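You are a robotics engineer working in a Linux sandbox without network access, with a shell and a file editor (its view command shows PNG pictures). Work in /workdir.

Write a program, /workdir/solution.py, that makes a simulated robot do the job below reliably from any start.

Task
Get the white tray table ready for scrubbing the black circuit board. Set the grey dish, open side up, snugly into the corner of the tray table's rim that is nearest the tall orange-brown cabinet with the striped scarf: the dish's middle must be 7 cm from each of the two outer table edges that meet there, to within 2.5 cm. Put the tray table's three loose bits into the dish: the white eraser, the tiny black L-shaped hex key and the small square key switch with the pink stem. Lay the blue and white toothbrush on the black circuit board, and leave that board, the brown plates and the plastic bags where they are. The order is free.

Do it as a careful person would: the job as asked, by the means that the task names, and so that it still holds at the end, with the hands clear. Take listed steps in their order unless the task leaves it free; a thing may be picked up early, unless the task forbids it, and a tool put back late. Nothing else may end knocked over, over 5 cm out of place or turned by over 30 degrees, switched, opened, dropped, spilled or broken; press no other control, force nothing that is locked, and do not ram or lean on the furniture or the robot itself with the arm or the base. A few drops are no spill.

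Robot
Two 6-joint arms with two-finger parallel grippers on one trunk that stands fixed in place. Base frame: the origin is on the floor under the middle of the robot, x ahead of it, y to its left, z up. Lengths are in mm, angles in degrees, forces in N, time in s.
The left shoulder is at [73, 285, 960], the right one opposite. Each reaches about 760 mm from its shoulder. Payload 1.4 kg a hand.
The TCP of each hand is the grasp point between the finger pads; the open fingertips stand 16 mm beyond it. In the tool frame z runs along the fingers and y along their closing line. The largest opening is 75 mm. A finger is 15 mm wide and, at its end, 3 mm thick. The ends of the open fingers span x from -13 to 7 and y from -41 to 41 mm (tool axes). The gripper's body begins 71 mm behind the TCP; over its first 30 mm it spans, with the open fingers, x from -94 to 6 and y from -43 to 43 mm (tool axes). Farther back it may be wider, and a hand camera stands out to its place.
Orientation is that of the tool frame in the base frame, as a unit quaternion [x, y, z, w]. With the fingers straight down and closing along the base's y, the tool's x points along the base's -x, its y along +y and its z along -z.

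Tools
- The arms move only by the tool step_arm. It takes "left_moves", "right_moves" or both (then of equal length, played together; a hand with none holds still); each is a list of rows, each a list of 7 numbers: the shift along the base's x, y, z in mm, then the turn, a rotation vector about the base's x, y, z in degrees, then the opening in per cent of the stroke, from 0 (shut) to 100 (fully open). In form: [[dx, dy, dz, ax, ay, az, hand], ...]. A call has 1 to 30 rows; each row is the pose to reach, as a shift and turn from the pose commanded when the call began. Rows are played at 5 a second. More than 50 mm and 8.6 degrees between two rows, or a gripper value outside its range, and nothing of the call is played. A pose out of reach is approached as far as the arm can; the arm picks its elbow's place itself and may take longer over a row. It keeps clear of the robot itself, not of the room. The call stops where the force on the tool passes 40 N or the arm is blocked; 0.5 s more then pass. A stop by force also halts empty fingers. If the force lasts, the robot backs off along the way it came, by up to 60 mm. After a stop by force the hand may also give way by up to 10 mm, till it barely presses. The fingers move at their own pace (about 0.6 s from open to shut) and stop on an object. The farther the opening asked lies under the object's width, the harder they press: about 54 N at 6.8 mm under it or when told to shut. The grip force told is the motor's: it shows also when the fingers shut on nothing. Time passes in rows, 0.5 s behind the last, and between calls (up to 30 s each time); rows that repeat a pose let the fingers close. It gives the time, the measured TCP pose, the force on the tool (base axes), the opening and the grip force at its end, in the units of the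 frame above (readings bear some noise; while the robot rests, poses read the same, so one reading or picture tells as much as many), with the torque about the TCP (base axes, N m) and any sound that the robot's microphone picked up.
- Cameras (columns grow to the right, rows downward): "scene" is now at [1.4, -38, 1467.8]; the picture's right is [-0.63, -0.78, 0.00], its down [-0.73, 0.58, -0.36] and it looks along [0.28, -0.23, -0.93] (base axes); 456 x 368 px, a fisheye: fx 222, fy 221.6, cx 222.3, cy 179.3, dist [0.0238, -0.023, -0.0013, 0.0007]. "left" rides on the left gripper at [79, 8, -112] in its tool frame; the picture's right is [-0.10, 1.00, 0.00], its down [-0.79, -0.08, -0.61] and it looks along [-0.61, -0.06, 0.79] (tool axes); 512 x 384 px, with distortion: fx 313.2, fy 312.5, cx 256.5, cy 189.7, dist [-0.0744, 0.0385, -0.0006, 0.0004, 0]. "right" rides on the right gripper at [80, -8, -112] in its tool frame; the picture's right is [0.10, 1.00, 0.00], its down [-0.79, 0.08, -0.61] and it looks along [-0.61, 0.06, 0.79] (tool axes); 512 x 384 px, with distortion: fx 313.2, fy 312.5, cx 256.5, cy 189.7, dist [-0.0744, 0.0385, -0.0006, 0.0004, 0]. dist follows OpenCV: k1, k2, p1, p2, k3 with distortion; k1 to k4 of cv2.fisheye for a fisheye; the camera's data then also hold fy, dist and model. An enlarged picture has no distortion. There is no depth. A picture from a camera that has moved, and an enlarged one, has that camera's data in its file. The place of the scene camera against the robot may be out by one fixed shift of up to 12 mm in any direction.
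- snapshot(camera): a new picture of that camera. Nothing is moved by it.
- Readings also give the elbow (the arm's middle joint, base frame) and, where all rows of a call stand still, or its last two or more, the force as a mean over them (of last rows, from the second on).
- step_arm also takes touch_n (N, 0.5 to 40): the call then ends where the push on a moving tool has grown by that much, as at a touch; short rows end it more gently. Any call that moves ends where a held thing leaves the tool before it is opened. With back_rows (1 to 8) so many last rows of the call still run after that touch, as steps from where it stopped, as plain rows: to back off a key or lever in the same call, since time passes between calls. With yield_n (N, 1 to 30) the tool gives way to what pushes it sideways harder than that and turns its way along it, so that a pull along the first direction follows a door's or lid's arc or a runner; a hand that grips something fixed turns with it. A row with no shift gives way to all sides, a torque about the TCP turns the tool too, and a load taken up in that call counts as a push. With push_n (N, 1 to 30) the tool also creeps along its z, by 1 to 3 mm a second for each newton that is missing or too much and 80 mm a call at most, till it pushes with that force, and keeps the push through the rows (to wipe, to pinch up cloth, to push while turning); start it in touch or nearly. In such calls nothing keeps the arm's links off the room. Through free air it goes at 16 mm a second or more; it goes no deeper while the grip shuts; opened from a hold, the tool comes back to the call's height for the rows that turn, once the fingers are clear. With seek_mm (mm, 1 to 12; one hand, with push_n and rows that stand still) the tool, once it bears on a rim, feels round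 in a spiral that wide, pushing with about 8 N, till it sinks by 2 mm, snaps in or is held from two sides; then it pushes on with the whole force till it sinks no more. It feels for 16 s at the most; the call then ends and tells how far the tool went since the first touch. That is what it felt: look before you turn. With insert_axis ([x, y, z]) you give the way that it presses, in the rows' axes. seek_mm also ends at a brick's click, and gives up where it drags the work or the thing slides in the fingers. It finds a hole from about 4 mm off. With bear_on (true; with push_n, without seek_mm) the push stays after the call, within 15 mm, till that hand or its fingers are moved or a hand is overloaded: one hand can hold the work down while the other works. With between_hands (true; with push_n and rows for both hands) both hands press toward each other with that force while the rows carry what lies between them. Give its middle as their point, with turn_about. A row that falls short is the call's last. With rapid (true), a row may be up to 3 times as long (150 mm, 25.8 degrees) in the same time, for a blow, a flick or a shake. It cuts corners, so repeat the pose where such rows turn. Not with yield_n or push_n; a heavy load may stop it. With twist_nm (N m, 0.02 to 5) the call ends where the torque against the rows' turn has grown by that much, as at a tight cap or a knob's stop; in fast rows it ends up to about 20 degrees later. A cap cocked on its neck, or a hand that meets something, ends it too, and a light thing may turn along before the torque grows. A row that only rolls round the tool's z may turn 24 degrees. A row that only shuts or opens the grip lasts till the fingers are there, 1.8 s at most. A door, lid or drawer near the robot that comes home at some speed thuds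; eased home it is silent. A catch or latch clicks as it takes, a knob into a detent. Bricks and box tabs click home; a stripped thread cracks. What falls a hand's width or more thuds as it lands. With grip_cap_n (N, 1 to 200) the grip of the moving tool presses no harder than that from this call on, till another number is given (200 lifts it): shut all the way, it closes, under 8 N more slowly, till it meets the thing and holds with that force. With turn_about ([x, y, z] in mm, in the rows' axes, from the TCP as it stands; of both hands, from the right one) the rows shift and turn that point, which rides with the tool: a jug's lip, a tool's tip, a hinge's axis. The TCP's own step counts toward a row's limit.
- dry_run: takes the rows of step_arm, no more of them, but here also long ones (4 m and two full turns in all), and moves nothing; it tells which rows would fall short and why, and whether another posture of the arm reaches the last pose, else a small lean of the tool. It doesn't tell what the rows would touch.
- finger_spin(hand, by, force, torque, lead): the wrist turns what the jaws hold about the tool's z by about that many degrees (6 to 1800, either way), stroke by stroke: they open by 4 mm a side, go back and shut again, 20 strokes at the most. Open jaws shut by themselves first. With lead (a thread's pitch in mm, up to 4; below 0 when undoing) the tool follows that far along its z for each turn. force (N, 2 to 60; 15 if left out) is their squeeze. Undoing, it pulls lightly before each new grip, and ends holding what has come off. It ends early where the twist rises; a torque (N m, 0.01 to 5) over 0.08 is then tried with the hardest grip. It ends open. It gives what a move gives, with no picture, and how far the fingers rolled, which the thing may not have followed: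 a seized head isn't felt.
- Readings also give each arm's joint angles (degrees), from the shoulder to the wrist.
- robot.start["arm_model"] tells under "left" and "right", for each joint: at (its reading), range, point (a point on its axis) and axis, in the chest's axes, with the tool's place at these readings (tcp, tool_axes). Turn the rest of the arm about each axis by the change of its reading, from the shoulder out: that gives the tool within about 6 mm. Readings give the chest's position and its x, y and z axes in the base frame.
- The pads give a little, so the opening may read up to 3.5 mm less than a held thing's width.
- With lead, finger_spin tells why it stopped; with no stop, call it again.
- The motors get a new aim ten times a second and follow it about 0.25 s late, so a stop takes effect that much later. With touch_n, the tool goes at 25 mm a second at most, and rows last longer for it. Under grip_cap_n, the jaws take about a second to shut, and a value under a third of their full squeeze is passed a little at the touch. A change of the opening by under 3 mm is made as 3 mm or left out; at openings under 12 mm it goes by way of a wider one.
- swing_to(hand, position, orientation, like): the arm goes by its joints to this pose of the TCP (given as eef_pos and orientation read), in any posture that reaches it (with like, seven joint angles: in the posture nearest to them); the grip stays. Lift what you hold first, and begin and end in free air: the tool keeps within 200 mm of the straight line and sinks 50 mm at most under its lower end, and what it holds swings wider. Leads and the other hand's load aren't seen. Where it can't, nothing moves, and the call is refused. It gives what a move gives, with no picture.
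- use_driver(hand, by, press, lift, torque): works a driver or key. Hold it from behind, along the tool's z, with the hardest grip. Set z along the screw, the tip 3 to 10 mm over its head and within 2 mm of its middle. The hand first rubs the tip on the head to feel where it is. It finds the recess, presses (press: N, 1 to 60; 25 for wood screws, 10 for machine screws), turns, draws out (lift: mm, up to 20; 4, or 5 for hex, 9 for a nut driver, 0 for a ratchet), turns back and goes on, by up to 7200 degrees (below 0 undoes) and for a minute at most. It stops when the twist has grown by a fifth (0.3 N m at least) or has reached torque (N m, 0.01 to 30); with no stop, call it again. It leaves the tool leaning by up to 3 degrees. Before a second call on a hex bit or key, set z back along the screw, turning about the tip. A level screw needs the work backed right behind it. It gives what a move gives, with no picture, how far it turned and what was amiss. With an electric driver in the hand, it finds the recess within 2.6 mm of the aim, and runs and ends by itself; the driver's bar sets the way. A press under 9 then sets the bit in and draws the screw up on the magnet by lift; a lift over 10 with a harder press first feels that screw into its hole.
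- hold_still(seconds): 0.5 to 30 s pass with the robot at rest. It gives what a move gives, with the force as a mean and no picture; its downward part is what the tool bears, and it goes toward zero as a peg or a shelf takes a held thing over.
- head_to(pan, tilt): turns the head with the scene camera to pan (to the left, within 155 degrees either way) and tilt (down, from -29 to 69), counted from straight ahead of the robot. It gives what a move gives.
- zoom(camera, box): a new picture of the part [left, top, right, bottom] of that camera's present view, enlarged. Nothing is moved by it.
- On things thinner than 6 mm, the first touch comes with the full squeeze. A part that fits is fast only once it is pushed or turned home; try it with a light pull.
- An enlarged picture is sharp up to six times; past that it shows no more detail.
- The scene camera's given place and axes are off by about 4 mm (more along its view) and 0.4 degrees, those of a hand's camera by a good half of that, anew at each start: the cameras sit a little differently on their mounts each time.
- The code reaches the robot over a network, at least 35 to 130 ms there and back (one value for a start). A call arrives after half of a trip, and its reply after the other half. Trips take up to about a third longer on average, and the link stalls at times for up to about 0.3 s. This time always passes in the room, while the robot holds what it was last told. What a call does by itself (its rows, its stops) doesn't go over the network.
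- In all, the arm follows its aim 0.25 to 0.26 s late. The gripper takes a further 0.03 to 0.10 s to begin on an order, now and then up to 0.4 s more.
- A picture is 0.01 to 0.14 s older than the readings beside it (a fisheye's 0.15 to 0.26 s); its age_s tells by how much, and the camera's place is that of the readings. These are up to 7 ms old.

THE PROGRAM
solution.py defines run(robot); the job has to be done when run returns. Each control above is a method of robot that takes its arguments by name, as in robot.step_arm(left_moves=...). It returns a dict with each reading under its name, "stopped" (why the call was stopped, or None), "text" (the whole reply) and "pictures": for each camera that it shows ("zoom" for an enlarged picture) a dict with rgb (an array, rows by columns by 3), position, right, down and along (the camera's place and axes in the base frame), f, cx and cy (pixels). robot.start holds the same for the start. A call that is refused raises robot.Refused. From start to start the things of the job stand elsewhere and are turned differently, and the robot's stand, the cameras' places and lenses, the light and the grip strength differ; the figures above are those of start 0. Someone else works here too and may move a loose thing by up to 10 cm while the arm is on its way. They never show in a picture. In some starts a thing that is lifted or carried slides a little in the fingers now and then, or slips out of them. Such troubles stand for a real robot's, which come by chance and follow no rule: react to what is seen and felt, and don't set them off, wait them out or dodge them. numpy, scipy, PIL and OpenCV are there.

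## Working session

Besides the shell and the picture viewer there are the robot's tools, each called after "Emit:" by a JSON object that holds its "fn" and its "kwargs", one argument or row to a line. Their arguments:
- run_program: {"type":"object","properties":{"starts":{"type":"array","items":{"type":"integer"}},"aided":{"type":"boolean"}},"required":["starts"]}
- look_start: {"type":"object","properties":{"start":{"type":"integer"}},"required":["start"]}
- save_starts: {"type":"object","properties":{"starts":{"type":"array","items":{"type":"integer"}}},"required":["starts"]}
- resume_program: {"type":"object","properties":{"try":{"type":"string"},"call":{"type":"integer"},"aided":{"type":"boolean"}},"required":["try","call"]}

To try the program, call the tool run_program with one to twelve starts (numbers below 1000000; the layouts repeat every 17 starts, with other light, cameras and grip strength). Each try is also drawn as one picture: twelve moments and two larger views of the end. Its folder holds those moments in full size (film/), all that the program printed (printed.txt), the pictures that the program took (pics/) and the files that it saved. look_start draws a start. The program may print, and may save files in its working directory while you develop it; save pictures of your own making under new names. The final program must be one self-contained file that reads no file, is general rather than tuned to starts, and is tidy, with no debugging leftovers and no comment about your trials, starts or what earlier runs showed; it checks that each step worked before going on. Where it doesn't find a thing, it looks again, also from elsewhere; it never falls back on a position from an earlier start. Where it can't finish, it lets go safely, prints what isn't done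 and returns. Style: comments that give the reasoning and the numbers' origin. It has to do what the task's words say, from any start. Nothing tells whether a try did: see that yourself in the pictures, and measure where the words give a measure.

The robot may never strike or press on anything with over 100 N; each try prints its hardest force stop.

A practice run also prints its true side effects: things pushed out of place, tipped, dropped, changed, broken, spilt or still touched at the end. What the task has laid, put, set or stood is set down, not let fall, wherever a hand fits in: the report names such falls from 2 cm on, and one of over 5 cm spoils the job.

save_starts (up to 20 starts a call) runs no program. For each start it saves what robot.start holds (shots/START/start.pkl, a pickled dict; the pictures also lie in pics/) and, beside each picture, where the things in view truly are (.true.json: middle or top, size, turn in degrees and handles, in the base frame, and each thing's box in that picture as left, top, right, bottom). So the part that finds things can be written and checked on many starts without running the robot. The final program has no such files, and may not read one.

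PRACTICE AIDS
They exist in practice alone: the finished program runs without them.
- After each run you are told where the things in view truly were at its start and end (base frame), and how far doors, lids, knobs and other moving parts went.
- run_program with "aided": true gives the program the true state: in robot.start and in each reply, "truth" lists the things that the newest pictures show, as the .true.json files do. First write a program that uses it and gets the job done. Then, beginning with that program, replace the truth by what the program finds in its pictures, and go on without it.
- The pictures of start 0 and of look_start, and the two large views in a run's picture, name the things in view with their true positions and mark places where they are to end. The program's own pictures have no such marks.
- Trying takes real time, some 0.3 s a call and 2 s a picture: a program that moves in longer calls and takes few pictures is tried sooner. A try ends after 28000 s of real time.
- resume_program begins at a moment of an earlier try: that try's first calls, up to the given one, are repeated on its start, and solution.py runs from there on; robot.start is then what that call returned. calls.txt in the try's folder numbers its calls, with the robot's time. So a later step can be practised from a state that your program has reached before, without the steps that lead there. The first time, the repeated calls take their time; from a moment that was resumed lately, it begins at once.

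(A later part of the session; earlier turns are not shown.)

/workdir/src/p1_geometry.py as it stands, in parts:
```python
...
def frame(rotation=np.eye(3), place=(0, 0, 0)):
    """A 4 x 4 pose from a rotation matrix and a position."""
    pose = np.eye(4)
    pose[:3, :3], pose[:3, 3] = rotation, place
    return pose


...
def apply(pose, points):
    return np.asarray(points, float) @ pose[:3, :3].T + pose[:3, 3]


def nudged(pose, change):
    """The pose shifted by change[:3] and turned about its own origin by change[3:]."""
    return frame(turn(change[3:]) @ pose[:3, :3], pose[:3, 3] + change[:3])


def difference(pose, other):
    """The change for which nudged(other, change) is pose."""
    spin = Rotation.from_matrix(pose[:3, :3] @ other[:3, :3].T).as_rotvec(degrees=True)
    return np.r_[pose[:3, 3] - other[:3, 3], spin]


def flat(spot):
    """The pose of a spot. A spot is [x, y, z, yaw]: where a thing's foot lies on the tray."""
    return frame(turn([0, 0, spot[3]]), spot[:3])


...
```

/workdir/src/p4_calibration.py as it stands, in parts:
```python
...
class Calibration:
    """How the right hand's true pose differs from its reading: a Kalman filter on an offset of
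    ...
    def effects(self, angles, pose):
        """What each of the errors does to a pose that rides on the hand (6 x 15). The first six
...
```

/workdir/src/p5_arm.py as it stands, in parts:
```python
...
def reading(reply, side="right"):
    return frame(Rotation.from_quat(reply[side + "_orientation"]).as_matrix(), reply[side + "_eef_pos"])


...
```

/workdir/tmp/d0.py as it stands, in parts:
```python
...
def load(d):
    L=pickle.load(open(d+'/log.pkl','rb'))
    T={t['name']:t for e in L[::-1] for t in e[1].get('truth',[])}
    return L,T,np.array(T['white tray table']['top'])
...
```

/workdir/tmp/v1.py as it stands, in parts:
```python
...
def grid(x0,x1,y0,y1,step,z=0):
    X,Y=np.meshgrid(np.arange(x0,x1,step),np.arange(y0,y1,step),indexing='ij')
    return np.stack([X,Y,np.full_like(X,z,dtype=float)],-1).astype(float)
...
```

```bash
cd /workdir && cat src/p5*.py src/p6*.py
```

```text
# ----------------------------------------------------------------- the arm

DOWN = turn([0, 180, 0])  # fingers straight down, closing along y, the camera on the -x side
TIP = 16  # from the TCP to the fingertips
STROKE = 75
# By how many degrees each joint trails its command while it turns, shoulder first: the
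# difference of command and reading in free air, less a fifth so that the arm never overshoots.
FRICTION = np.array([0.15, 0.65, 0.4, 0.25, 0.3, 0.3])


class Setback(Exception):
    """A step went wrong; the job goes on from a new look at the tray."""


def tips_at(place, yaw=0.0, lean=0.0):
    """The tool's pose with its fingertips at a place. Lean tips the wrist toward the camera."""
    rotation = turn([0, 0, yaw]) @ turn([0, -lean, 0]) @ DOWN
    return frame(rotation, np.asarray(place, float) - TIP * rotation[:, 2])


def tips_of(pose):
    return apply(pose, [0, 0, TIP])


def yaw_of(pose):
    return np.degrees(np.arctan2(-pose[0, 1], pose[1, 1]))


def at_height(pose, height):
    """The pose shifted up or down till its fingertips are that high."""
    return frame(place=(0, 0, height - tips_of(pose)[2])) @ pose


def reading(reply, side="right"):
    return frame(Rotation.from_quat(reply[side + "_orientation"]).as_matrix(), reply[side + "_eef_pos"])


def rows(change, opening, speed, first=0.0):
    """A straight move for step_arm at a speed in mm/s (4 mm count as a degree); first is added
    to all of its rows. The last row is repeated, so that the arm has come to rest at the end."""
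    size = max(np.linalg.norm(change[:3]), 4 * np.linalg.norm(change[3:]))
    count = int(np.clip(np.ceil(5 * size / speed), 1, 29))
    return [[*(first + change * min(k / count, 1)), 100 * opening / STROKE] for k in range(1, count + 2)]


class Hand:
    """The right hand, moved in the tray's frame by where it truly is."""

    def __init__(self, robot, tray, reply):
        self.robot, self.reply, self.from_base = robot, reply, np.linalg.inv(tray)
        start = robot.start
        model = start["arm_model"]["right"]
        chest = frame(np.transpose(start["chest axes"]), start["chest position"])
        self.calibration = Calibration(model, self.from_base @ chest)
        self.given_mount = np.linalg.inv(reading(start)) @ Camera(start["pictures"]["right"]).pose
        self.mount = self.given_mount
        self.shoulder = apply(self.from_base @ chest, [*model["point"][0][:2], 0])
        self.wrist = apply(np.linalg.inv(reading(start)) @ chest, model["point"][4])  # in the tool's frame
        self.aim = self.from_base @ PARKED["right"]  # the commanded pose
        self.opening = STROKE  # the commanded one

    @property
    def angles(self):
        return self.reply["right_joint angles"]

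    @property
    def read(self):
        return self.from_base @ reading(self.reply)

    @property
    def pose(self):
        return self.calibration.corrected(self.angles, self.read)

    @property
    def height(self):
        return tips_of(self.pose)[2]

    @property
    def holds(self):
        """Empty fingers shut to 0; the thinnest thing, the hex key, reads over 2 mm."""
        return self.opening == 0 and self.reply["right_opening"] > 0.9

    def reaches(self, wrists, yaws):
        """Whether the arm gets its wrist to these points with the tool at these yaws."""
        x, y, z = (wrists - self.shoulder).T
        # Upper arm and forearm come to 516 mm and begin 20 mm out; the last joint turns 118 degrees.
        stretch = np.hypot(np.hypot(x, y) - 20, z)
        return (stretch < 488) & (np.abs(wrapped(np.degrees(np.arctan2(y, x)) - yaws)) < 100)

    def snapshot(self):
        """A picture, and the tool's reading at the moment that it was taken."""
        picture = self.robot.snapshot(camera="right")["pictures"]["right"]
        camera = hand_camera(picture, self.mount, self.reply["right_opening"])
        return camera, self.from_base @ camera.pose @ np.linalg.inv(self.given_mount)

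    def look(self, place, radius):
        """What its camera shows round a place."""
        camera, tool = self.snapshot()
        camera = camera.at(self.calibration.corrected(self.angles, tool) @ self.mount)
        return TopView([camera], place[:2] - radius, place[:2] + radius, 0.5)

    def _play(self, change, speed, first=np.zeros(6)):
        def in_base(shift):
            return (np.reshape(shift, (2, 3)) @ self.from_base[:3, :3]).ravel()

        self.reply = self.robot.step_arm(right_moves=rows(in_base(change), self.opening, speed, in_base(first)))
        self.aim = self.read if self.reply["stopped"] else nudged(self.aim, change + first)
        note("at", tips_of(self.pose), change[:3], np.array(self.reply["right_ft_force"]), self.reply["right_opening"])
        if self.reply["stopped"]:
            raise Setback(self.reply["stopped"])

    def shift(self, change, speed):
        """Move by that much. A joint only starts once its command leads it by its friction, so
        that lead is given first; else the tool would stray by 5 mm where joints turn back."""
        jacobian = self.calibration.effects(self.angles, self.read)[:, :6]
        lead, turns = np.linalg.solve(jacobian, np.c_[difference(self.aim, self.read), change]).T
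        way = np.sign(turns) * (np.abs(turns) > 0.05)
        wanted = np.where(way != 0, way * np.maximum(FRICTION, way * lead), lead)
        self._play(np.asarray(change, float), speed, jacobian @ (wanted - lead))

    def relax(self):
        """Stop pressing: command the pose that the hand is in."""
        self._play(difference(self.read, self.aim), 50)

    def move(self, goal, speed=100, within=2.0, tries=3):
        """Go straight to a pose, and on by what is left till it is within so many millimetres."""
        for _ in range(tries):
            left = difference(goal, self.pose)
            if max(np.linalg.norm(left[:3]), 1.5 * np.linalg.norm(left[3:])) < within:
                break
            self.shift(left, speed)

    def rise(self, height):
        if self.height < height:
            self.move(at_height(self.pose, height), 50, within=4)

    def touch_down(self, goal):
        """Feel the way down to a goal at which something bears the hand or its load, and tell
        how far above the goal that was. Steps of 3 mm at 8 mm/s leave a push of 2 to 4 N."""
        floor, stuck = tips_of(goal)[2], 0
        while self.height > floor - 10:
            before = self.height
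            change = difference(at_height(goal, before - 3), self.pose)
            self.shift(change * ([0, 0, 1, 0, 0, 0] if stuck else [0.7, 0.7, 1, 0.5, 0.5, 0.5]), 10)
            stuck = stuck + 1 if before - self.height < 0.9 else 0
            # Friction may hold the arm for a step, too; a stop that comes early must last.
            if stuck >= (1 if self.height < floor + 2 else 2 if self.height < floor + 5 else 3):
                return self.height - floor
        raise Setback("nothing is felt under the hand")

    def grip(self, opening):
        """Open or shut the fingers, and tell the opening that they come to."""
        self.opening = opening
        self._play(np.zeros(6), 1)
        return self.reply["right_opening"]

# ----------------------------------------------------------------- planning

HOVER = 50  # of the fingertips, for a look at a thing and for moves with an empty hand
CARRY = 27  # clears the tallest thing, the dish, by 9 mm, and keeps a slip harmless

# The tool's pose in the thing's frame as the fingers come down, their opening then, the width
# that they are to shut on, and the spot that the thing goes to.
Plan = namedtuple("Plan", "hold opening width goal")


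def finger(pad):
    """Points on the end of the finger whose pad is at that y of the tool: a wedge, 12 by 3 mm at its tip."""
    points = [[x, y, TIP - up] for up in (0, 7, 14, 21)
              for x in np.linspace(-7 - 0.65 * up, 5, 4) for y in (0, 3 + 0.14 * up)]
    return np.array(points) * [1, np.sign(pad), 1] + [0, pad, 0]


class Room:
    """How far points are from whatever rises above a floor, one thing left out."""

    def __init__(self, survey, without, floor):
        self.low = np.r_[-TRAY.half - 30, floor]
        xs, ys = (np.arange(low, -low, 2) for low in self.low[:2])
        places = lattice(xs, ys).reshape(len(xs), len(ys), 2)
        heights = np.where((np.abs(places) > TRAY.half - TRAY.rim_width).any(-1), TRAY.rim_height, 0.0)
        # The plates stand out 4 mm round the board; the bags' contents are about as high.
        heights[survey.read(survey.grown(survey.board, 4) | survey.bags, places, BOARD_TOP) > 0.5] = BOARD_TOP
        for name, thing in survey.things.items():
            if name != without:
                beyond = thing.beyond(places)
                solid = (beyond < 0.5) & ((beyond > -Dish.wall - 0.5) | (name != DISH))
                heights[solid] = np.maximum(heights[solid], thing.spot[2] + thing.height)
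        free = (floor + np.arange(0, 32, 2) > heights[..., None]) | (heights[..., None] <= floor + 1)
        self.field = ndimage.distance_transform_edt(free, sampling=2) - 1

    def around(self, points):
        """The least room at a set of points, or at each of several sets."""
        cells = np.moveaxis((points - self.low) / 2, -1, 0)
        return ndimage.map_coordinates(self.field, cells, order=1, mode="nearest").min(-1)


def best_gap(room, pose, pad):
    """How far to open one finger beyond a face at y = pad, and its room to both sides then."""
    best = (3.0, -1.0)
    for gap in (3, 4, 5, 6.5, 8, 10):
        ease = min(gap, room.around(apply(pose, finger(pad + np.sign(pad) * gap))))
        if ease < best[1]:
            break
        best = (gap, ease)
    return best


def ways_to_grasp(hand, thing, room):
    """All grasps in reach as (worth, plan without a goal), the best first. Worth is in
    millimetres of room for the fingers; beyond 7, more room is of no use."""
    ways = []
    for grip in thing.grips:
        for flip, lean in lattice((0, 180), (0, 8, 16, 24, 32)):  # a lean lengthens the reach
            pose = tips_at(apply(thing.pose, grip.place), thing.spot[3] + grip.angle + flip, lean)
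            if hand.reaches(apply(at_height(pose, CARRY), hand.wrist), yaw_of(pose)):
                (left, ease), (right, other) = (best_gap(room, pose, side * grip.width / 2) for side in (1, -1))
                hold = np.linalg.inv(thing.pose) @ pose @ frame(place=(0, (left - right) / 2, 0))
                if min(ease, other) > 0.5:
                    worth = min(ease, other, 7) - grip.cost - lean / 16 - abs(yaw_of(pose)) / 100
                    ways.append((worth, Plan(hold, grip.width + left + right, grip.width, None)))
    return sorted(ways, key=lambda way: -way[0])


def make_plan(hand, survey, thing, goals):
    """The best way to bring a thing to one of the goals, or None. Goals are spots; a fifth
    column says what each is worth."""
    goal_room = Room(survey, thing.name, goals[0, 2])
    if thing.name in BITS:  # apart from each other and from the dish's sides, where it is pinched
        outline = sides(thing.length, thing.width, 0, 0, 5)[0]
        ease = goal_room.around(placed(goals[:, :4], outline))
        goals = np.c_[goals[:, :4], goals[:, 4] + np.minimum(ease, 13) / 2][ease > 2]
    spots, values = goals[:, :4], goals[:, 4]
    best, best_worth = None, -np.inf
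    for worth, plan in ways_to_grasp(hand, thing, Room(survey, thing.name, thing.spot[2])):
        if not len(spots) or worth + values.max() + 6 < best_worth:
            break
        fingers = apply(plan.hold, np.r_[finger(release(plan) / 2), finger(-release(plan) / 2)])
        ease = goal_room.around(placed(spots, fingers))
        yaws = wrapped(spots[:, 3] + yaw_of(plan.hold))
        swing = np.abs(yaws - yaw_of(thing.pose @ plan.hold))
        wrists = placed(spots, [apply(plan.hold, hand.wrist) + [0, 0, CARRY]])[:, 0]
        total = worth + values + np.minimum(ease, 6) - swing / 40
        total[~hand.reaches(wrists, yaws) | (ease < 1) | (swing > 150)] = -np.inf
        if total.max() > best_worth:
            best, best_worth = plan._replace(goal=spots[total.argmax()]), total.max()
    return best


def release(plan):
    """The opening for letting go."""
    return plan.width + 12


def goals_in_dish(dish):
    """Spots on the dish's bottom. Those toward its sides leave more room for the next bit."""
    local = lattice(np.arange(-40, 41, 5), np.arange(-30, 31, 5), [Dish.floor], np.arange(0, 360, 15))
    return np.c_[apply(dish.pose, local[:, :3]), local[:, 3] + dish.spot[3], np.hypot(*local[:, :2].T) / 15]


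def bearing(survey, spots):
    """How far inside the board's edge each of 9 points along a brush at the spots would lie."""
    inside = cv2.distanceTransform(survey.board.astype(np.uint8), cv2.DIST_L2, 5) * survey.view.step
    return survey.read(inside, placed(spots, lattice(np.linspace(-72, 72, 9), [0], [0])), BOARD_TOP)


def goals_on_board(survey):
    """Spots along the board, worth the more the better it bears the brush."""
    (x, y), size, angle = cv2.minAreaRect(survey.places[survey.board].astype(np.float32))
    board = flat([x, y, 0, angle if size[0] > size[1] else angle + 90])
    local = lattice(np.arange(-24, 25, 4), np.arange(-32, 33, 4), [BOARD_TOP], (0, 180))
    spots = np.c_[apply(board, local[:, :3]), local[:, 3] + yaw_of(board)]
    inside = bearing(survey, spots)
    return np.c_[spots, inside.clip(0, 20).mean(1)][inside[:, 2:-2].min(1) > 10]


def goals_in_corner(corner):
    """The dish against both rims, long side either way: 72.5 and 62.5 mm from the outer edges."""
    goals = []
    for yaw in (0, 90, 180, 270):
        size = np.array([Dish.length, Dish.width])[::-1 if yaw % 180 else 1]
        goals.append([*(corner * (TRAY.half - TRAY.rim_width - size / 2)), 0, yaw, 0])
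    return np.array(goals)
```

```bash
cd /workdir && cat src/p7*.py src/dev.py build.sh tmp/notes.py tmp/sv.py tmp/d0.py tmp/lib.py
```

```text
# ----------------------------------------------------------------- the job

# Each hand drawn back in front of its shoulder, where it hides nothing of the tray from the head.
PARKED = {"left": frame(DOWN, (280, 260, 960)), "right": frame(DOWN, (280, -335, 1000))}
HEAD_VIEWS = ((0, 55), (-30, 55), (30, 55), (-80, 45), (80, 45))  # pan and tilt
ATTEMPTS = 6  # for each thing


class Job:
    def __init__(self, robot):
        self.robot = robot
        self.hand = self.survey = None
        self.expected = {}  # where each thing was last seen or set down

    # --- looking

    def prepare(self):
        """Draw both arms back, find the tray and its corner at the cabinet, and calibrate the hand."""
        moves = {side: rows(difference(pose, reading(self.robot.start, side)), STROKE, 120)
                 for side, pose in PARKED.items()}
        count = max(map(len, moves.values()))
        reply = self.robot.step_arm(**{side + "_moves": path + path[-1:] * (count - len(path))
                                       for side, path in moves.items()})
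        tray = cabinet = None
        for pan, tilt in HEAD_VIEWS:
            self.robot.head_to(pan=pan, tilt=tilt)
            picture = self.robot.snapshot(camera="scene")["pictures"]["scene"]
            if tray is None:
                tray, head, self.overview = find_tray(picture), (pan, tilt), Camera(picture)
            if tray is not None:
                colours, _ = self.overview.sample(apply(tray, lattice(range(-240, 240, 10), range(-180, 180, 10), [0])))
                cabinet = find_cabinet(picture, tray, np.percentile(colours, 70, axis=0))
            if cabinet is not None:
                break
        else:
            raise Setback("the tray table or the cabinet is not to be seen")
        if head != (pan, tilt):
            self.robot.head_to(pan=head[0], tilt=head[1])
        self.tray, self.corner = tray, np.sign(cabinet)
        self.hand = Hand(self.robot, tray, reply)
        self.look()
        self.calibrate()

    def look(self):
        """Park the hand and survey the tray, in four enlarged quarters of about 0.6 mm a pixel."""
        self.park()
        for _ in range(3):
            cameras = []
            for x, y in lattice((-1, 1), (-1, 1)):
                quarter = lattice((-10, TRAY.half[0] + 30), (-10, TRAY.half[1] + 25), (0, 15)) * [x, y, 1]
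                pixels = self.overview.project(apply(self.tray, quarter))
                box = np.r_[np.floor(pixels.min(0)), np.ceil(pixels.max(0))].tolist()
                camera = Camera(self.robot.zoom(camera="scene", box=box)["pictures"]["zoom"])
                cameras.append(camera.at(np.linalg.inv(self.tray) @ camera.pose))
            cameras = fit_to_edges(cameras)
            if cameras:
                self.survey = Survey(cameras, self.expected)
                self.expected.update({name: thing.spot for name, thing in self.survey.things.items()})
                note("survey", *[f"{n} {t.spot} {t.match:.2f};" for n, t in self.survey.things.items()], survey=True)
                return
        raise Setback("the tray's edges don't show clearly")

    def calibrate(self):
        """Show the hand's camera the board from several postures that span those of the work."""
        hand = self.hand
        if not self.survey.board.any():
            raise Setback("the circuit board is not to be seen")
        board = np.r_[self.survey.places[self.survey.board].mean(0), 0]
        landmarks, shots = Landmarks(self.survey), []
        # Fingertips from the board's middle, yaw and lean; the first, high view takes in the most.
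        for x, y, z, yaw, lean in ((-100, -140, 140, 0, 0), (-40, -110, 90, -50, 0), (30, -60, 70, 10, 20),
                                   (-30, -150, 70, 75, 0), (-110, -90, 60, 20, 10)):
            hand.move(tips_at(board + [x, y, z], yaw, lean), 150, tries=1)
            shots.append((hand.angles, *hand.snapshot()))
        shift = mount_error([camera for _, camera, _ in shots], hand.given_mount)
        hand.mount = frame(place=shift) @ hand.given_mount
        fitted = [hand.calibration.learn(angles, tool, hand.mount, camera, landmarks) for angles, camera, tool in shots]
        if sum(fitted) < 3:
            raise Setback("the hand's camera doesn't agree with the head's")

    def see_again(self, thing):
        """The thing as the hand's camera shows it, if it still lies where the head saw it."""
        view = self.hand.look(thing.spot, thing.length / 2 + 45)
        seen = thing.find(view, lambda places: np.full(len(places), thing.spot[2]), thing.spot)
        note("again", thing.name, seen and seen.spot - thing.spot, seen and seen.match)
        if seen:
            seen.spot[3] = thing.spot[3] + wrapped(seen.spot[3] - thing.spot[3], thing.period)
        # The two cameras agree to about 3 mm.
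        if not seen or np.linalg.norm(seen.spot[:2] - thing.spot[:2]) > 9 or abs(seen.spot[3] - thing.spot[3]) > 25:
            raise Setback(f"the {thing.name} is not where it was")
        return seen

    # --- what is wanted

    def is_done(self, name):
        things = self.survey.things
        if name not in things:
            return False
        spot = things[name].spot
        if name == BRUSH:
            return bearing(self.survey, spot)[0, 2:-2].min() > 5
        if name == DISH:
            goals = goals_in_corner(self.corner)
            return ((np.abs(goals[:, :2] - spot[:2]).max(1) < 5) & (np.abs(wrapped(goals[:, 3] - spot[3])) < 4)).any()
        return DISH in things and things[DISH].beyond(spot) < -7

    def plan(self, name):
        things = self.survey.things
        if name not in things or (name in BITS and DISH not in things) or not self.survey.board.any():
            return None
        if name == DISH:
            goals = goals_in_corner(self.corner)
        else:
            goals = goals_on_board(self.survey) if name == BRUSH else goals_in_dish(things[DISH])
        return make_plan(self.hand, self.survey, things[name], goals) if len(goals) else None

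    # --- moving things

    def park(self):
        hand = self.hand
        hand.rise(HOVER)
        hand.opening = STROKE
        if np.abs(difference(hand.from_base @ PARKED["right"], hand.read)).max() > 20:
            hand.shift(difference(hand.from_base @ PARKED["right"], hand.read), 150)

    def pick(self, thing, plan):
        """Grasp a thing, and return the tool's pose in its frame."""
        hand = self.hand
        hand.opening = STROKE
        hand.move(at_height(thing.pose @ plan.hold, HOVER), 150, within=5, tries=2)
        thing = self.see_again(thing)
        grasp = thing.pose @ plan.hold
        hand.opening = plan.opening
        hand.move(at_height(grasp, max(thing.spot[2] + thing.height, Dish.height * (thing.spot[2] > 0)) + 7), 60, within=1.5)
        if hand.touch_down(grasp) > 6:
            raise Setback(f"a finger came down on something beside the {thing.name}")
        # The fingers bring the thing to their middle, but leave it where it lies along their width.
        hold = plan.hold.copy()
        along = hold[:3, :3] @ [0, 1, 0]
        left = (np.linalg.inv(thing.pose) @ hand.pose)[:3, 3] - hold[:3, 3]
        hold[:2, 3] += (left - along * (left @ along))[:2]
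        width = hand.grip(0)
        note("shut", width, plan.width)
        if not hand.holds or not plan.width - 6 < width < plan.width + 5:
            hand.grip(plan.opening)
            raise Setback(f"the fingers shut to {width:.0f} mm on the {thing.name}")
        return hold

    def carry(self, goal, height):
        """Lift, and go level to above the goal in short legs, so that the height stays right."""
        hand = self.hand
        hand.rise(height)
        goal = at_height(goal, height)
        left = difference(goal, hand.pose)
        legs = int(np.ceil(max(np.linalg.norm(left[:3]) / 70, np.linalg.norm(left[3:]) / 35)))
        for leg in range(legs - 1, 0, -1):
            hand.move(nudged(goal, -left * leg / legs), 80, tries=1)
        hand.move(goal, 80)
        if not hand.holds:
            raise Setback("the hand is empty")

    def transfer(self, name, plan):
        hand, thing = self.hand, self.survey.things[name]
        note("plan", name, tips_of(thing.pose @ plan.hold), yaw_of(thing.pose @ plan.hold), np.degrees(np.arccos(min(1, -plan.hold[2, 2]))), plan.opening, plan.goal)
        hold = self.pick(thing, plan)
        origin, goal = hand.pose, flat(plan.goal) @ hold
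        if name == DISH:
            goal = frame(place=(*(-5 * self.corner), 0)) @ goal
        self.carry(goal, Dish.floor + 7 if name == DISH else CARRY)
        if name in BITS:
            try:
                self.see_again(self.survey.things[DISH])
            except Setback:
                note("dish not confirmed")
        if hand.touch_down(goal) > 7:
            raise Setback(f"the {name} came down on something")
        if name == DISH:
            hand.shift(np.r_[9 * self.corner, 0, 0, 0, 0], 10)
            hand.relax()
        hand.grip(release(plan))
        self.expected[name] = plan.goal

    def work(self):
        attempts = Counter()
        while True:
            self.look()
            for name in (*BITS, BRUSH, DISH):
                plan = not self.is_done(name) and attempts[name] < 3 and self.plan(name)
                if plan:
                    break
            else:
                return
            attempts[name] += 1
            try:
                self.transfer(name, plan)
            except Setback as setback:
                print(f"{name}: {setback}")
                if self.hand.holds:
                    self.hand.touch_down(at_height(self.hand.pose, 0))
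                    self.hand.grip(release(plan))


def run(robot):
    job = Job(robot)
    job.prepare()
    job.work()
    print("not done:", [name for name in FORMS if not job.is_done(name)])

# ---- development only
import pickle as _pickle
class _Recorder:
    def __init__(s, robot):
        s._r = robot; s.start = robot.start; s.Refused = robot.Refused; s.log = [('start', {}, robot.start)]
    def __getattr__(s, name):
        f = getattr(s._r, name)
        def call(**kw):
            r = f(**kw); s.log.append((name, kw, r)); return r
        return call
NOTES = []
def note(*a, **k):
    NOTES.append((len(_REC.log), a, k))
_inner_run = run
def run(robot):
    global _REC
    _REC = _Recorder(robot)
    np.set_printoptions(precision=1, suppress=True, linewidth=200)
    try:
        _inner_run(_REC)
    finally:
        _pickle.dump((_REC.log, NOTES), open('log.pkl', 'wb'))
#!/bin/sh
cd /workdir/src; cat p[0-8]*.py "$@" > ../solution.py
import pickle,sys,numpy as np
np.set_printoptions(precision=1,suppress=True,linewidth=200)
args=sys.argv[1:]; rng=None; skip=('at','likeness')
if args[0].startswith('-'): rng=list(map(int,args.pop(0)[1:].split(':'))); skip=()
for d in args:
    log,N=pickle.load(open(d+'/log.pkl','rb')); print('==',d,len(log))
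    for i,a,k in N:
        if a[0] in skip or (rng and not rng[0]<=i<=rng[1]): continue
        print(i,*[round(float(x),2) if isinstance(x,(float,np.floating)) else x for x in a])
# sv.py out run:surveyindex ... : mosaic of surveys
from d0 import *
def surveys(d):
    log,N=pickle.load(open(d+'/log.pkl','rb')); S=[]; cams=[]
    pic=[r for n,k,r in log if n=='snapshot' and 'scene' in r['pictures']][0]['pictures']['scene']; tray=find_tray(pic)
    for i,(n,k,r) in enumerate(log):
        if n=='zoom' and k['camera']=='scene':
            c=Camera(r['pictures']['zoom']); cams.append(c.at(np.linalg.inv(tray)@c.pose))
            if len(cams)==4: S.append((i,cams,r)); cams=[]
    return S,tray,log,N
if __name__=='__main__':
    ims=[]
    for a in sys.argv[1:]:
        d,ks=a.split(':'); S,*_=surveys('/workdir/runs/'+d)
        for k in ks.split(','):
            tv=TopView(fit_to_edges(S[int(k)][1]),(-265,-205),(110,175),.7); ims.append(show(tv))
    while len(ims)>3 and len(ims)%3: ims.append(ims[0]*0)
    save('/workdir/tmp/a.png',np.vstack([np.hstack(ims[i:i+3]) for i in range(0,len(ims),3)]))
import pickle,glob,sys,os,time
exec(''.join(open(f).read() for f in sorted(glob.glob('/workdir/src/p[0-8]*.py'))))
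from lib import save
np.set_printoptions(precision=2,suppress=True,linewidth=190)
NAMES={DISH:"grey test dish",BRUSH:"flux brush",ERASER:"white eraser",SWITCH:"pink stem key switch",HEX_KEY:"small hex key"}
def note(*a,**k): pass
RUNS=sorted(glob.glob('/workdir/runs/004_*'))
def load(d):
    L=pickle.load(open(d+'/log.pkl','rb'))
    T={t['name']:t for e in L[::-1] for t in e[1].get('truth',[])}
    return L,T,np.array(T['white tray table']['top'])
def tiles(L,tray):
    cams=[Camera(e[1]['pictures']['zoom']) for e in L if e[0]=='stile']
    return fit_to_edges([c.at(np.linalg.inv(tray)@c.pose) for c in cams])
def truth(T,th,o,yaw=0):
    t=T[NAMES[th]]; c=np.array(t['centre'])-o
    if th==HEX_KEY: c=c+turn([0,0,t['yaw']-63])@[3,3.9,0]
    return np.r_[c[:2],t['foot_top_z'][0]-740+(th==HEX_KEY),t['yaw']+{ERASER:90,HEX_KEY:-63}.get(th,0)]
def show(tv): return np.clip(np.exp(tv.colour*.8)*200,0,255)[::-1,::-1].astype(np.uint8)
import numpy as np, cv2, pickle
from scipy.spatial.transform import Rotation as Rot
def camR(p):
    R=np.stack([p['right'],p['down'],p['along']],1).astype(float)
    u,_,vt=np.linalg.svd(R); return u@vt
def project(p,P,R=None,c=None):
    R=camR(p) if R is None else R; c=np.array(p['position'],float) if c is None else c
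    q=(np.asarray(P,float)-c)@R
    x=q[...,0]/q[...,2]; y=q[...,1]/q[...,2]
    d=p.get('dist')
    if d is not None:
        if p['model']=='fisheye':
            r=np.hypot(x,y); th=np.arctan(r); t2=th*th
            s=th*(1+d[0]*t2+d[1]*t2**2+d[2]*t2**3+d[3]*t2**4)/np.maximum(r,1e-9); x,y=x*s,y*s
        else:
            r2=x*x+y*y; k=1+d[0]*r2+d[1]*r2**2+d[4]*r2**3
            x,y=x*k+2*d[2]*x*y+d[3]*(r2+2*x*x), y*k+d[2]*(r2+2*y*y)+2*d[3]*x*y
    return np.stack([p['f']*x+p['cx'],p.get('fy',p['f'])*y+p['cy']],-1)
def topdown(p,x0,x1,y0,y1,z=740,s=1.0,R=None,c=None):
    xs=np.arange(x1,x0,-1/s); ys=np.arange(y1,y0,-1/s)
    X,Y=np.meshgrid(xs,ys,indexing='ij')
    uv=project(p,np.stack([X,Y,np.full_like(X,z)],-1),R,c).astype(np.float32)
    return cv2.remap(p['rgb'],uv[...,0],uv[...,1],cv2.INTER_CUBIC)
def boxpts(t):
    c=np.array(t['centre']); s=np.array(t['size'])/2; R=Rot.from_euler('z',t['yaw'],degrees=True)
    return c+R.apply(np.array([[a,b,d] for d in(-1,1) for a,b in((1,1),(1,-1),(-1,-1),(-1,1))])*s)
def save(f,im): cv2.imwrite(f,im[...,::-1] if im.ndim==3 else im)
```

```bash
cd /workdir && python tmp/notes.py -60:95 runs/006_start4; ls runs/006_start4 runs/006_start4/film; python tmp/notes.py runs/006_start8
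```

```text
== runs/006_start4 180
60 at [ 18.4 -96.5  15.2] [-1.5 -1.   4.9] [10.6 -1.4 -2.8] 34.6
61 at [ 24.  -98.1  14.3] [ 4.2 -0.8 -3.1] [0.7 0.8 0.6] 34.6
62 at [ 26.5 -96.9  12.4] [ 0.3  0.4 -3. ] [-2.2 -0.4  1.6] 34.6
63 at [ 25.7 -97.9   9.4] [-1.3 -0.4 -3. ] [2.  0.4 0. ] 34.6
64 at [ 24.6 -96.7   5.8] [-0.7  0.2 -3. ] [-4.3  0.5  1.9] 34.6
65 at [ 24.3 -98.    4.8] [-0.1 -0.6 -3. ] [-3.5  1.1  3.9] 34.6
66 at [ 24.5 -96.2   4.7] [ 0.2  0.3 -3. ] [-3.  -0.4  5.3] 34.6
67 at [ 24.5 -96.5   4.7] [-0. -0. -3.] [-6.6  0.8  6.1] 34.6
68 at [ 28.6 -97.9   4.7] [0. 0. 0.] [-5.5  0.1  5.2] 14.4
68 shut 14.4 15
69 at [ 28.5 -98.3  21. ] [ 0.   0.  22.3] [ 3.  -0.2 -2.2] 14.4
70 at [ 30.7 -97.6  33.1] [-0.1  0.4  6. ] [ 6.1 -0.7 -1.5] 14.4
71 at [ 26.4 -97.5  20.2] [-2.  -0.2 -6. ] [-6.7  0.2  1.9] 14.4
72 at [-17.5 -92.6  13.8] [-40.3   5.    3.4] [ 2.9  0.4 -3.1] 14.4
73 at [-53.3 -87.5  28.9] [-36.6   5.   13.1] [ 6.  -1.3 -1.4] 14.4
74 at [-56.  -87.5  23.9] [-0.6 -0.2 -1.9] [-1.6 -1.2  1.6] 14.4
75 at [-52.1 -87.8  26.1] [ 2.  -0.2  3.1] [-1.3 -0.8 -1.2] 14.4
76 again grey dish None None
76 dish not confirmed
77 at [-52.7 -87.8  24.7] [-1.2  0.1 -3. ] [-0.1 -0.4  1.3] 14.4
78 at [-52.8 -87.5  21.1] [-0.8  0.1 -3. ] [ 1.4 -1.   2. ] 14.4
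79 at [-51.6 -87.5  21.1] [-0.7 -0.2 -3. ] [-3.7  0.   3.2] 14.4
80 at [-51.4 -87.4  21.1] [-0.  -0.  -2.9] [-1.9 -0.2  5. ] 14.4
81 at [-51.1 -87.5  21. ] [-0.  -0.  -2.9] [-3.1  0.   4.5] 14.4
82 at [-48.  -87.2  20.9] [ 0.  0. -3.] [-3.4  0.   5.5] 14.4
83 at [-45.7 -87.1  20.7] [-0.  -0.  -2.9] [-2.6 -1.7  5.5] 14.4
84 at [-44.2 -87.1  20.5] [-0.  -0.  -2.9] [-4.4 -0.3  8.2] 14.4
85 at [-44.1 -86.9  17.8] [0. 0. 0.] [-3.   0.3  5.7] 27.4
86 at [-43.8 -86.9  48.2] [ 0.   0.  32.2] [ 0.1 -0.3 -1.7] 27.4
87 at [-320.1 -134.2  244.4] [-269.7  -44.2  204.9] [-1.3  0.9 -3.4] 74.5
91 survey grey dish [ -89.4 -109.9    0.     0.4] 0.66; toothbrush [-109.8   30.2    0.   180.4] 0.85; eraser [-104.9 -119.3    4.     0. ] 0.77; hex key [ -7.3  -6.4   0.  353.8] 0.89;
91 plan hex key [ -4.9 -12.2   0. ] -6.2 24.0 22.3 [-64.6 -84.7   4.    0.4]
92 at [ -2.5 -10.7  61.8] [ 309.5  122.4 -195.8] [-5.  -1.6  0.8] 74.5
93 at [ -3.  -10.9  50.9] [ -2.4  -1.  -11.9] [ 2.4 -0.1  1.2] 74.5
94 again hex key [3.7 2.  0.  1.2] 0.91
95 at [-2.7 -9.1  7.3] [  2.    0.6 -41.8] [-2.3 -1.   1.8] 22.0
runs/006_start4:
calls.txt
film
film.png
log.pkl
pics
printed.txt
solution.py

runs/006_start4/film:
00_0s.png
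01_26s.png
02_38s.png
03_56s.png
04_74s.png
05_92s.png
06_104s.png
07_123s.png
08_144s.png
09_171s.png
10_193s.png
11_224s.png
== runs/006_start8 180
8 survey grey dish [ -40.9 -119.8    0.     0.4] 0.70; toothbrush [-146.    35.5    0.   355.5] 0.76; eraser [-183.2  -33.3    0.   101.3] 0.79; key switch [-59.    0.9   0.   -0.9] 0.97; hex key [ 15.4 -26.2   0.  339.4] 0.88;
23 survey grey dish [ -40.9 -119.8    0.     0.4] 0.70; toothbrush [-146.    35.5    0.   355.5] 0.76; eraser [-183.2  -33.3    0.   101.3] 0.79; key switch [-59.    0.8   0.    0. ] 0.97; hex key [ 15.4 -26.2   0.  339.4] 0.88;
23 plan eraser [-183.2  -33.3    0. ] -78.72 0.0 44 [ -65.9 -125.     4.    90.5]
26 again eraser [-2.9  0.5  0.  -0.7] 0.87
36 shut 20.5 24
41 again grey dish [-2.  -1.7  0.  -0.4] 0.74
56 survey grey dish [ -46.7 -119.9    0.    -0.4] 0.63; toothbrush [-146.    35.7    0.   355.9] 0.76; eraser [ -67.9 -123.7    4.    90. ] 0.72; key switch [-59.    0.9   0.   -0.9] 0.97; hex key [ 15.4 -26.2   0.  339.4] 0.88;
56 plan key switch [-58.    0.9   0. ] 89.1 8.0 33 [ -21.8 -140.     4.    -0.4]
59 again key switch [0.9 3.8 0.  0. ] 0.99
69 shut 14.3 15
74 again grey dish [ 1.2 -1.6  0.   0.4] 0.66
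89 survey grey dish [ -43.8 -119.2    0.    -0.4] 0.62; toothbrush [-146.    35.5    0.   355.5] 0.76; eraser [ -65.5 -124.1    4.    89.3] 0.73; key switch [ -21.2 -138.7    4.    -5.5] 0.87; hex key [ 15.4 -26.2   0.  339.4] 0.88;
89 plan hex key [ 16.2 -32.4   0. ] -20.6 24.0 22.3 [-18.6 -94.4   4.   -0.4]
92 again hex key [1.8 0.  0.  0. ] 0.9
98 shut 2.3 2.3
103 again grey dish [ 4.  -2.9  0.  -1.1] 0.74
119 survey grey dish [ -42.9 -123.9    0.    -1.3] 0.61; toothbrush [-146.    35.5    0.   355.5] 0.75; eraser [ -64.9 -127.3    4.    90. ] 0.73; key switch [ -20.2 -142.4    4.    -5.5] 0.87; hex key [-17.3 -96.3   4.    0. ] 0.81;
119 plan toothbrush [-160.9   36.7    0. ] -4.5 8.0 33 [-79.8 102.4   8.    2.4]
122 again toothbrush [0.2 3.  0.  0. ] 0.84
132 shut 12.0 13
149 survey grey dish [ -42.9 -123.9    0.    -1.3] 0.61; toothbrush [-82.  102.9   8.    4.5] 0.75; eraser [ -64.9 -127.3    4.    90. ] 0.73; key switch [ -20.1 -142.4    4.    -5.7] 0.88; hex key [-17.3 -96.3   4.    0. ] 0.81;
149 plan grey dish [-53.8 -77.5   4. ] -1.35 0.0 22.5 [-187.5 -137.5    0.     0. ]
152 again grey dish [ 0.1 -0.6  0.   0.5] 0.7
164 shut 2.0 2.5
180 survey grey dish [-185.3 -136.3    0.     0. ] 0.63; toothbrush [-82.  102.9   8.    4.5] 0.76; eraser [-206.5 -139.9    4.    90. ] 0.75; key switch [-162.5 -151.3    4.    -2.9] 0.93; hex key [-160.7 -104.9    4.     1.9] 0.85;
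```

View /workdir/tmp/a.png

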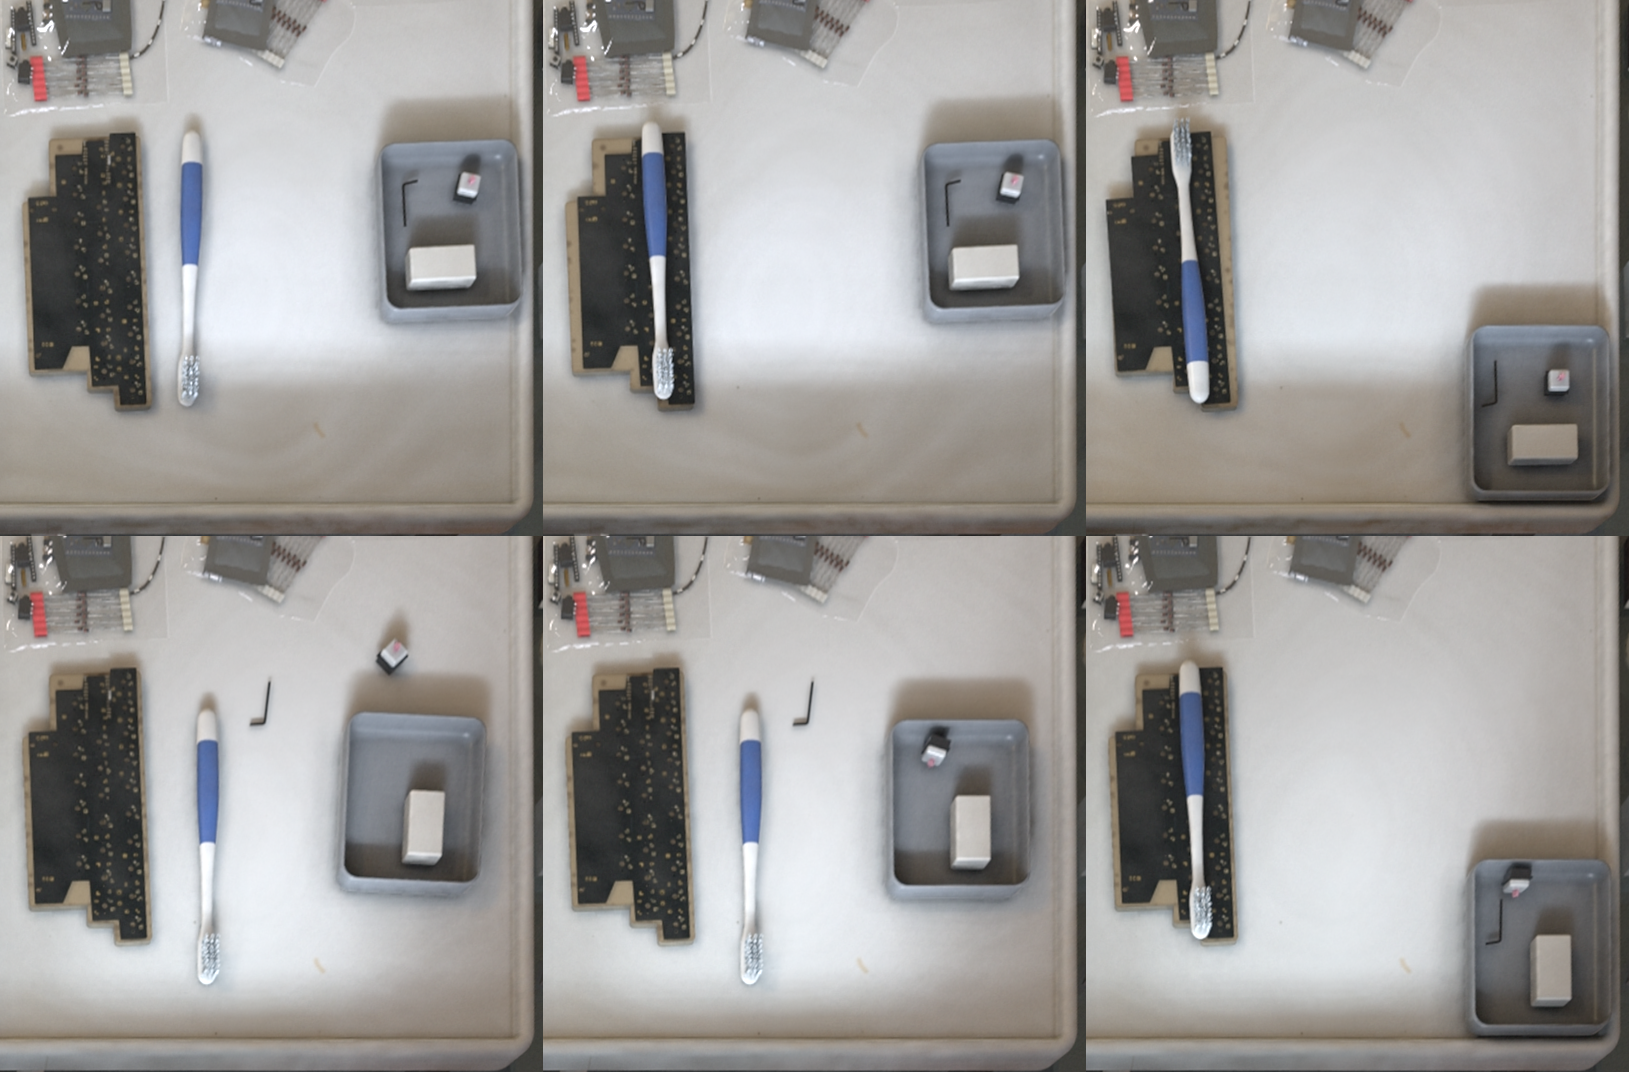

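```bash
cd /workdir/tmp && cat > f1.py <<'E'
from d0 import *
def lags(d):
    log,N=pickle.load(open(d+'/log.pkl','rb')); st=log[0][2]
    chest=frame(np.transpose(st['chest axes']),st['chest position']); cal=Calibration(st['arm_model']['right'],chest)
    aim=reading(st); prev=np.array(st['right_joint angles']); out=[]
    for i,(n,k,r) in enumerate(log):
        if n!='step_arm': continue
        aim=nudged(aim,np.array(k['right_moves'][-1][:6]))
        if r['stopped']: aim=reading(r); continue
        q=np.array(r['right_joint angles']); J=cal.effects(q,reading(r))[:,:6]
        lead=np.linalg.solve(J,difference(aim,reading(r)))
        dq=np.delete(q-prev,2); prev=q
        p=reading(r)[:3,3]; w=apply(reading(r),[0,0,-230])
        out.append(np.r_[i,lead,dq,np.hypot(w[0]-73,w[1]+285),p[2],np.delete(q,2),np.hypot(p[0]-73,p[1]+285)])
    return np.array(out)
if __name__=='__main__':
    import matplotlib; matplotlib.use('Agg'); import matplotlib.pyplot as plt
    f,ax=plt.subplots(2,3,figsize=(15,8))
    for d,c in zip(sys.argv[1:],'rgbcmyk'*3):
        A=lags(d)
        for j in range(6):
            m=(np.abs(A[:,7+j])>0.8)&(A[:,14]>765)
            for s,mk in((1,'+'),(-1,'.')):
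                mm=m&(np.sign(A[:,7+j])==s); ax.flat[j].plot(A[mm,21],A[mm,1+j],c+mk)
            ax.flat[j].grid(True); ax.flat[j].set_title(str(j))
    plt.tight_layout(); plt.savefig('a.png',dpi=80)
E
python f1.py /workdir/runs/006_start* && python - <<'E'
import sys; sys.path.insert(0,'/workdir/tmp')
from f1 import *
A=lags('/workdir/runs/006_start4')
for a in A:
    if 56<=a[0]<=80: print(int(a[0]),a[1:7],a[7:13],a[13:15].round(0),a[15:21].round(0))
E
```

```text
Traceback (most recent call last):
  File "/workdir/tmp/f1.py", line 17, in <module>
    import matplotlib; matplotlib.use('Agg'); import matplotlib.pyplot as plt
    ^^^^^^^^^^^^^^^^^
ModuleNotFoundError: No module named 'matplotlib'
```

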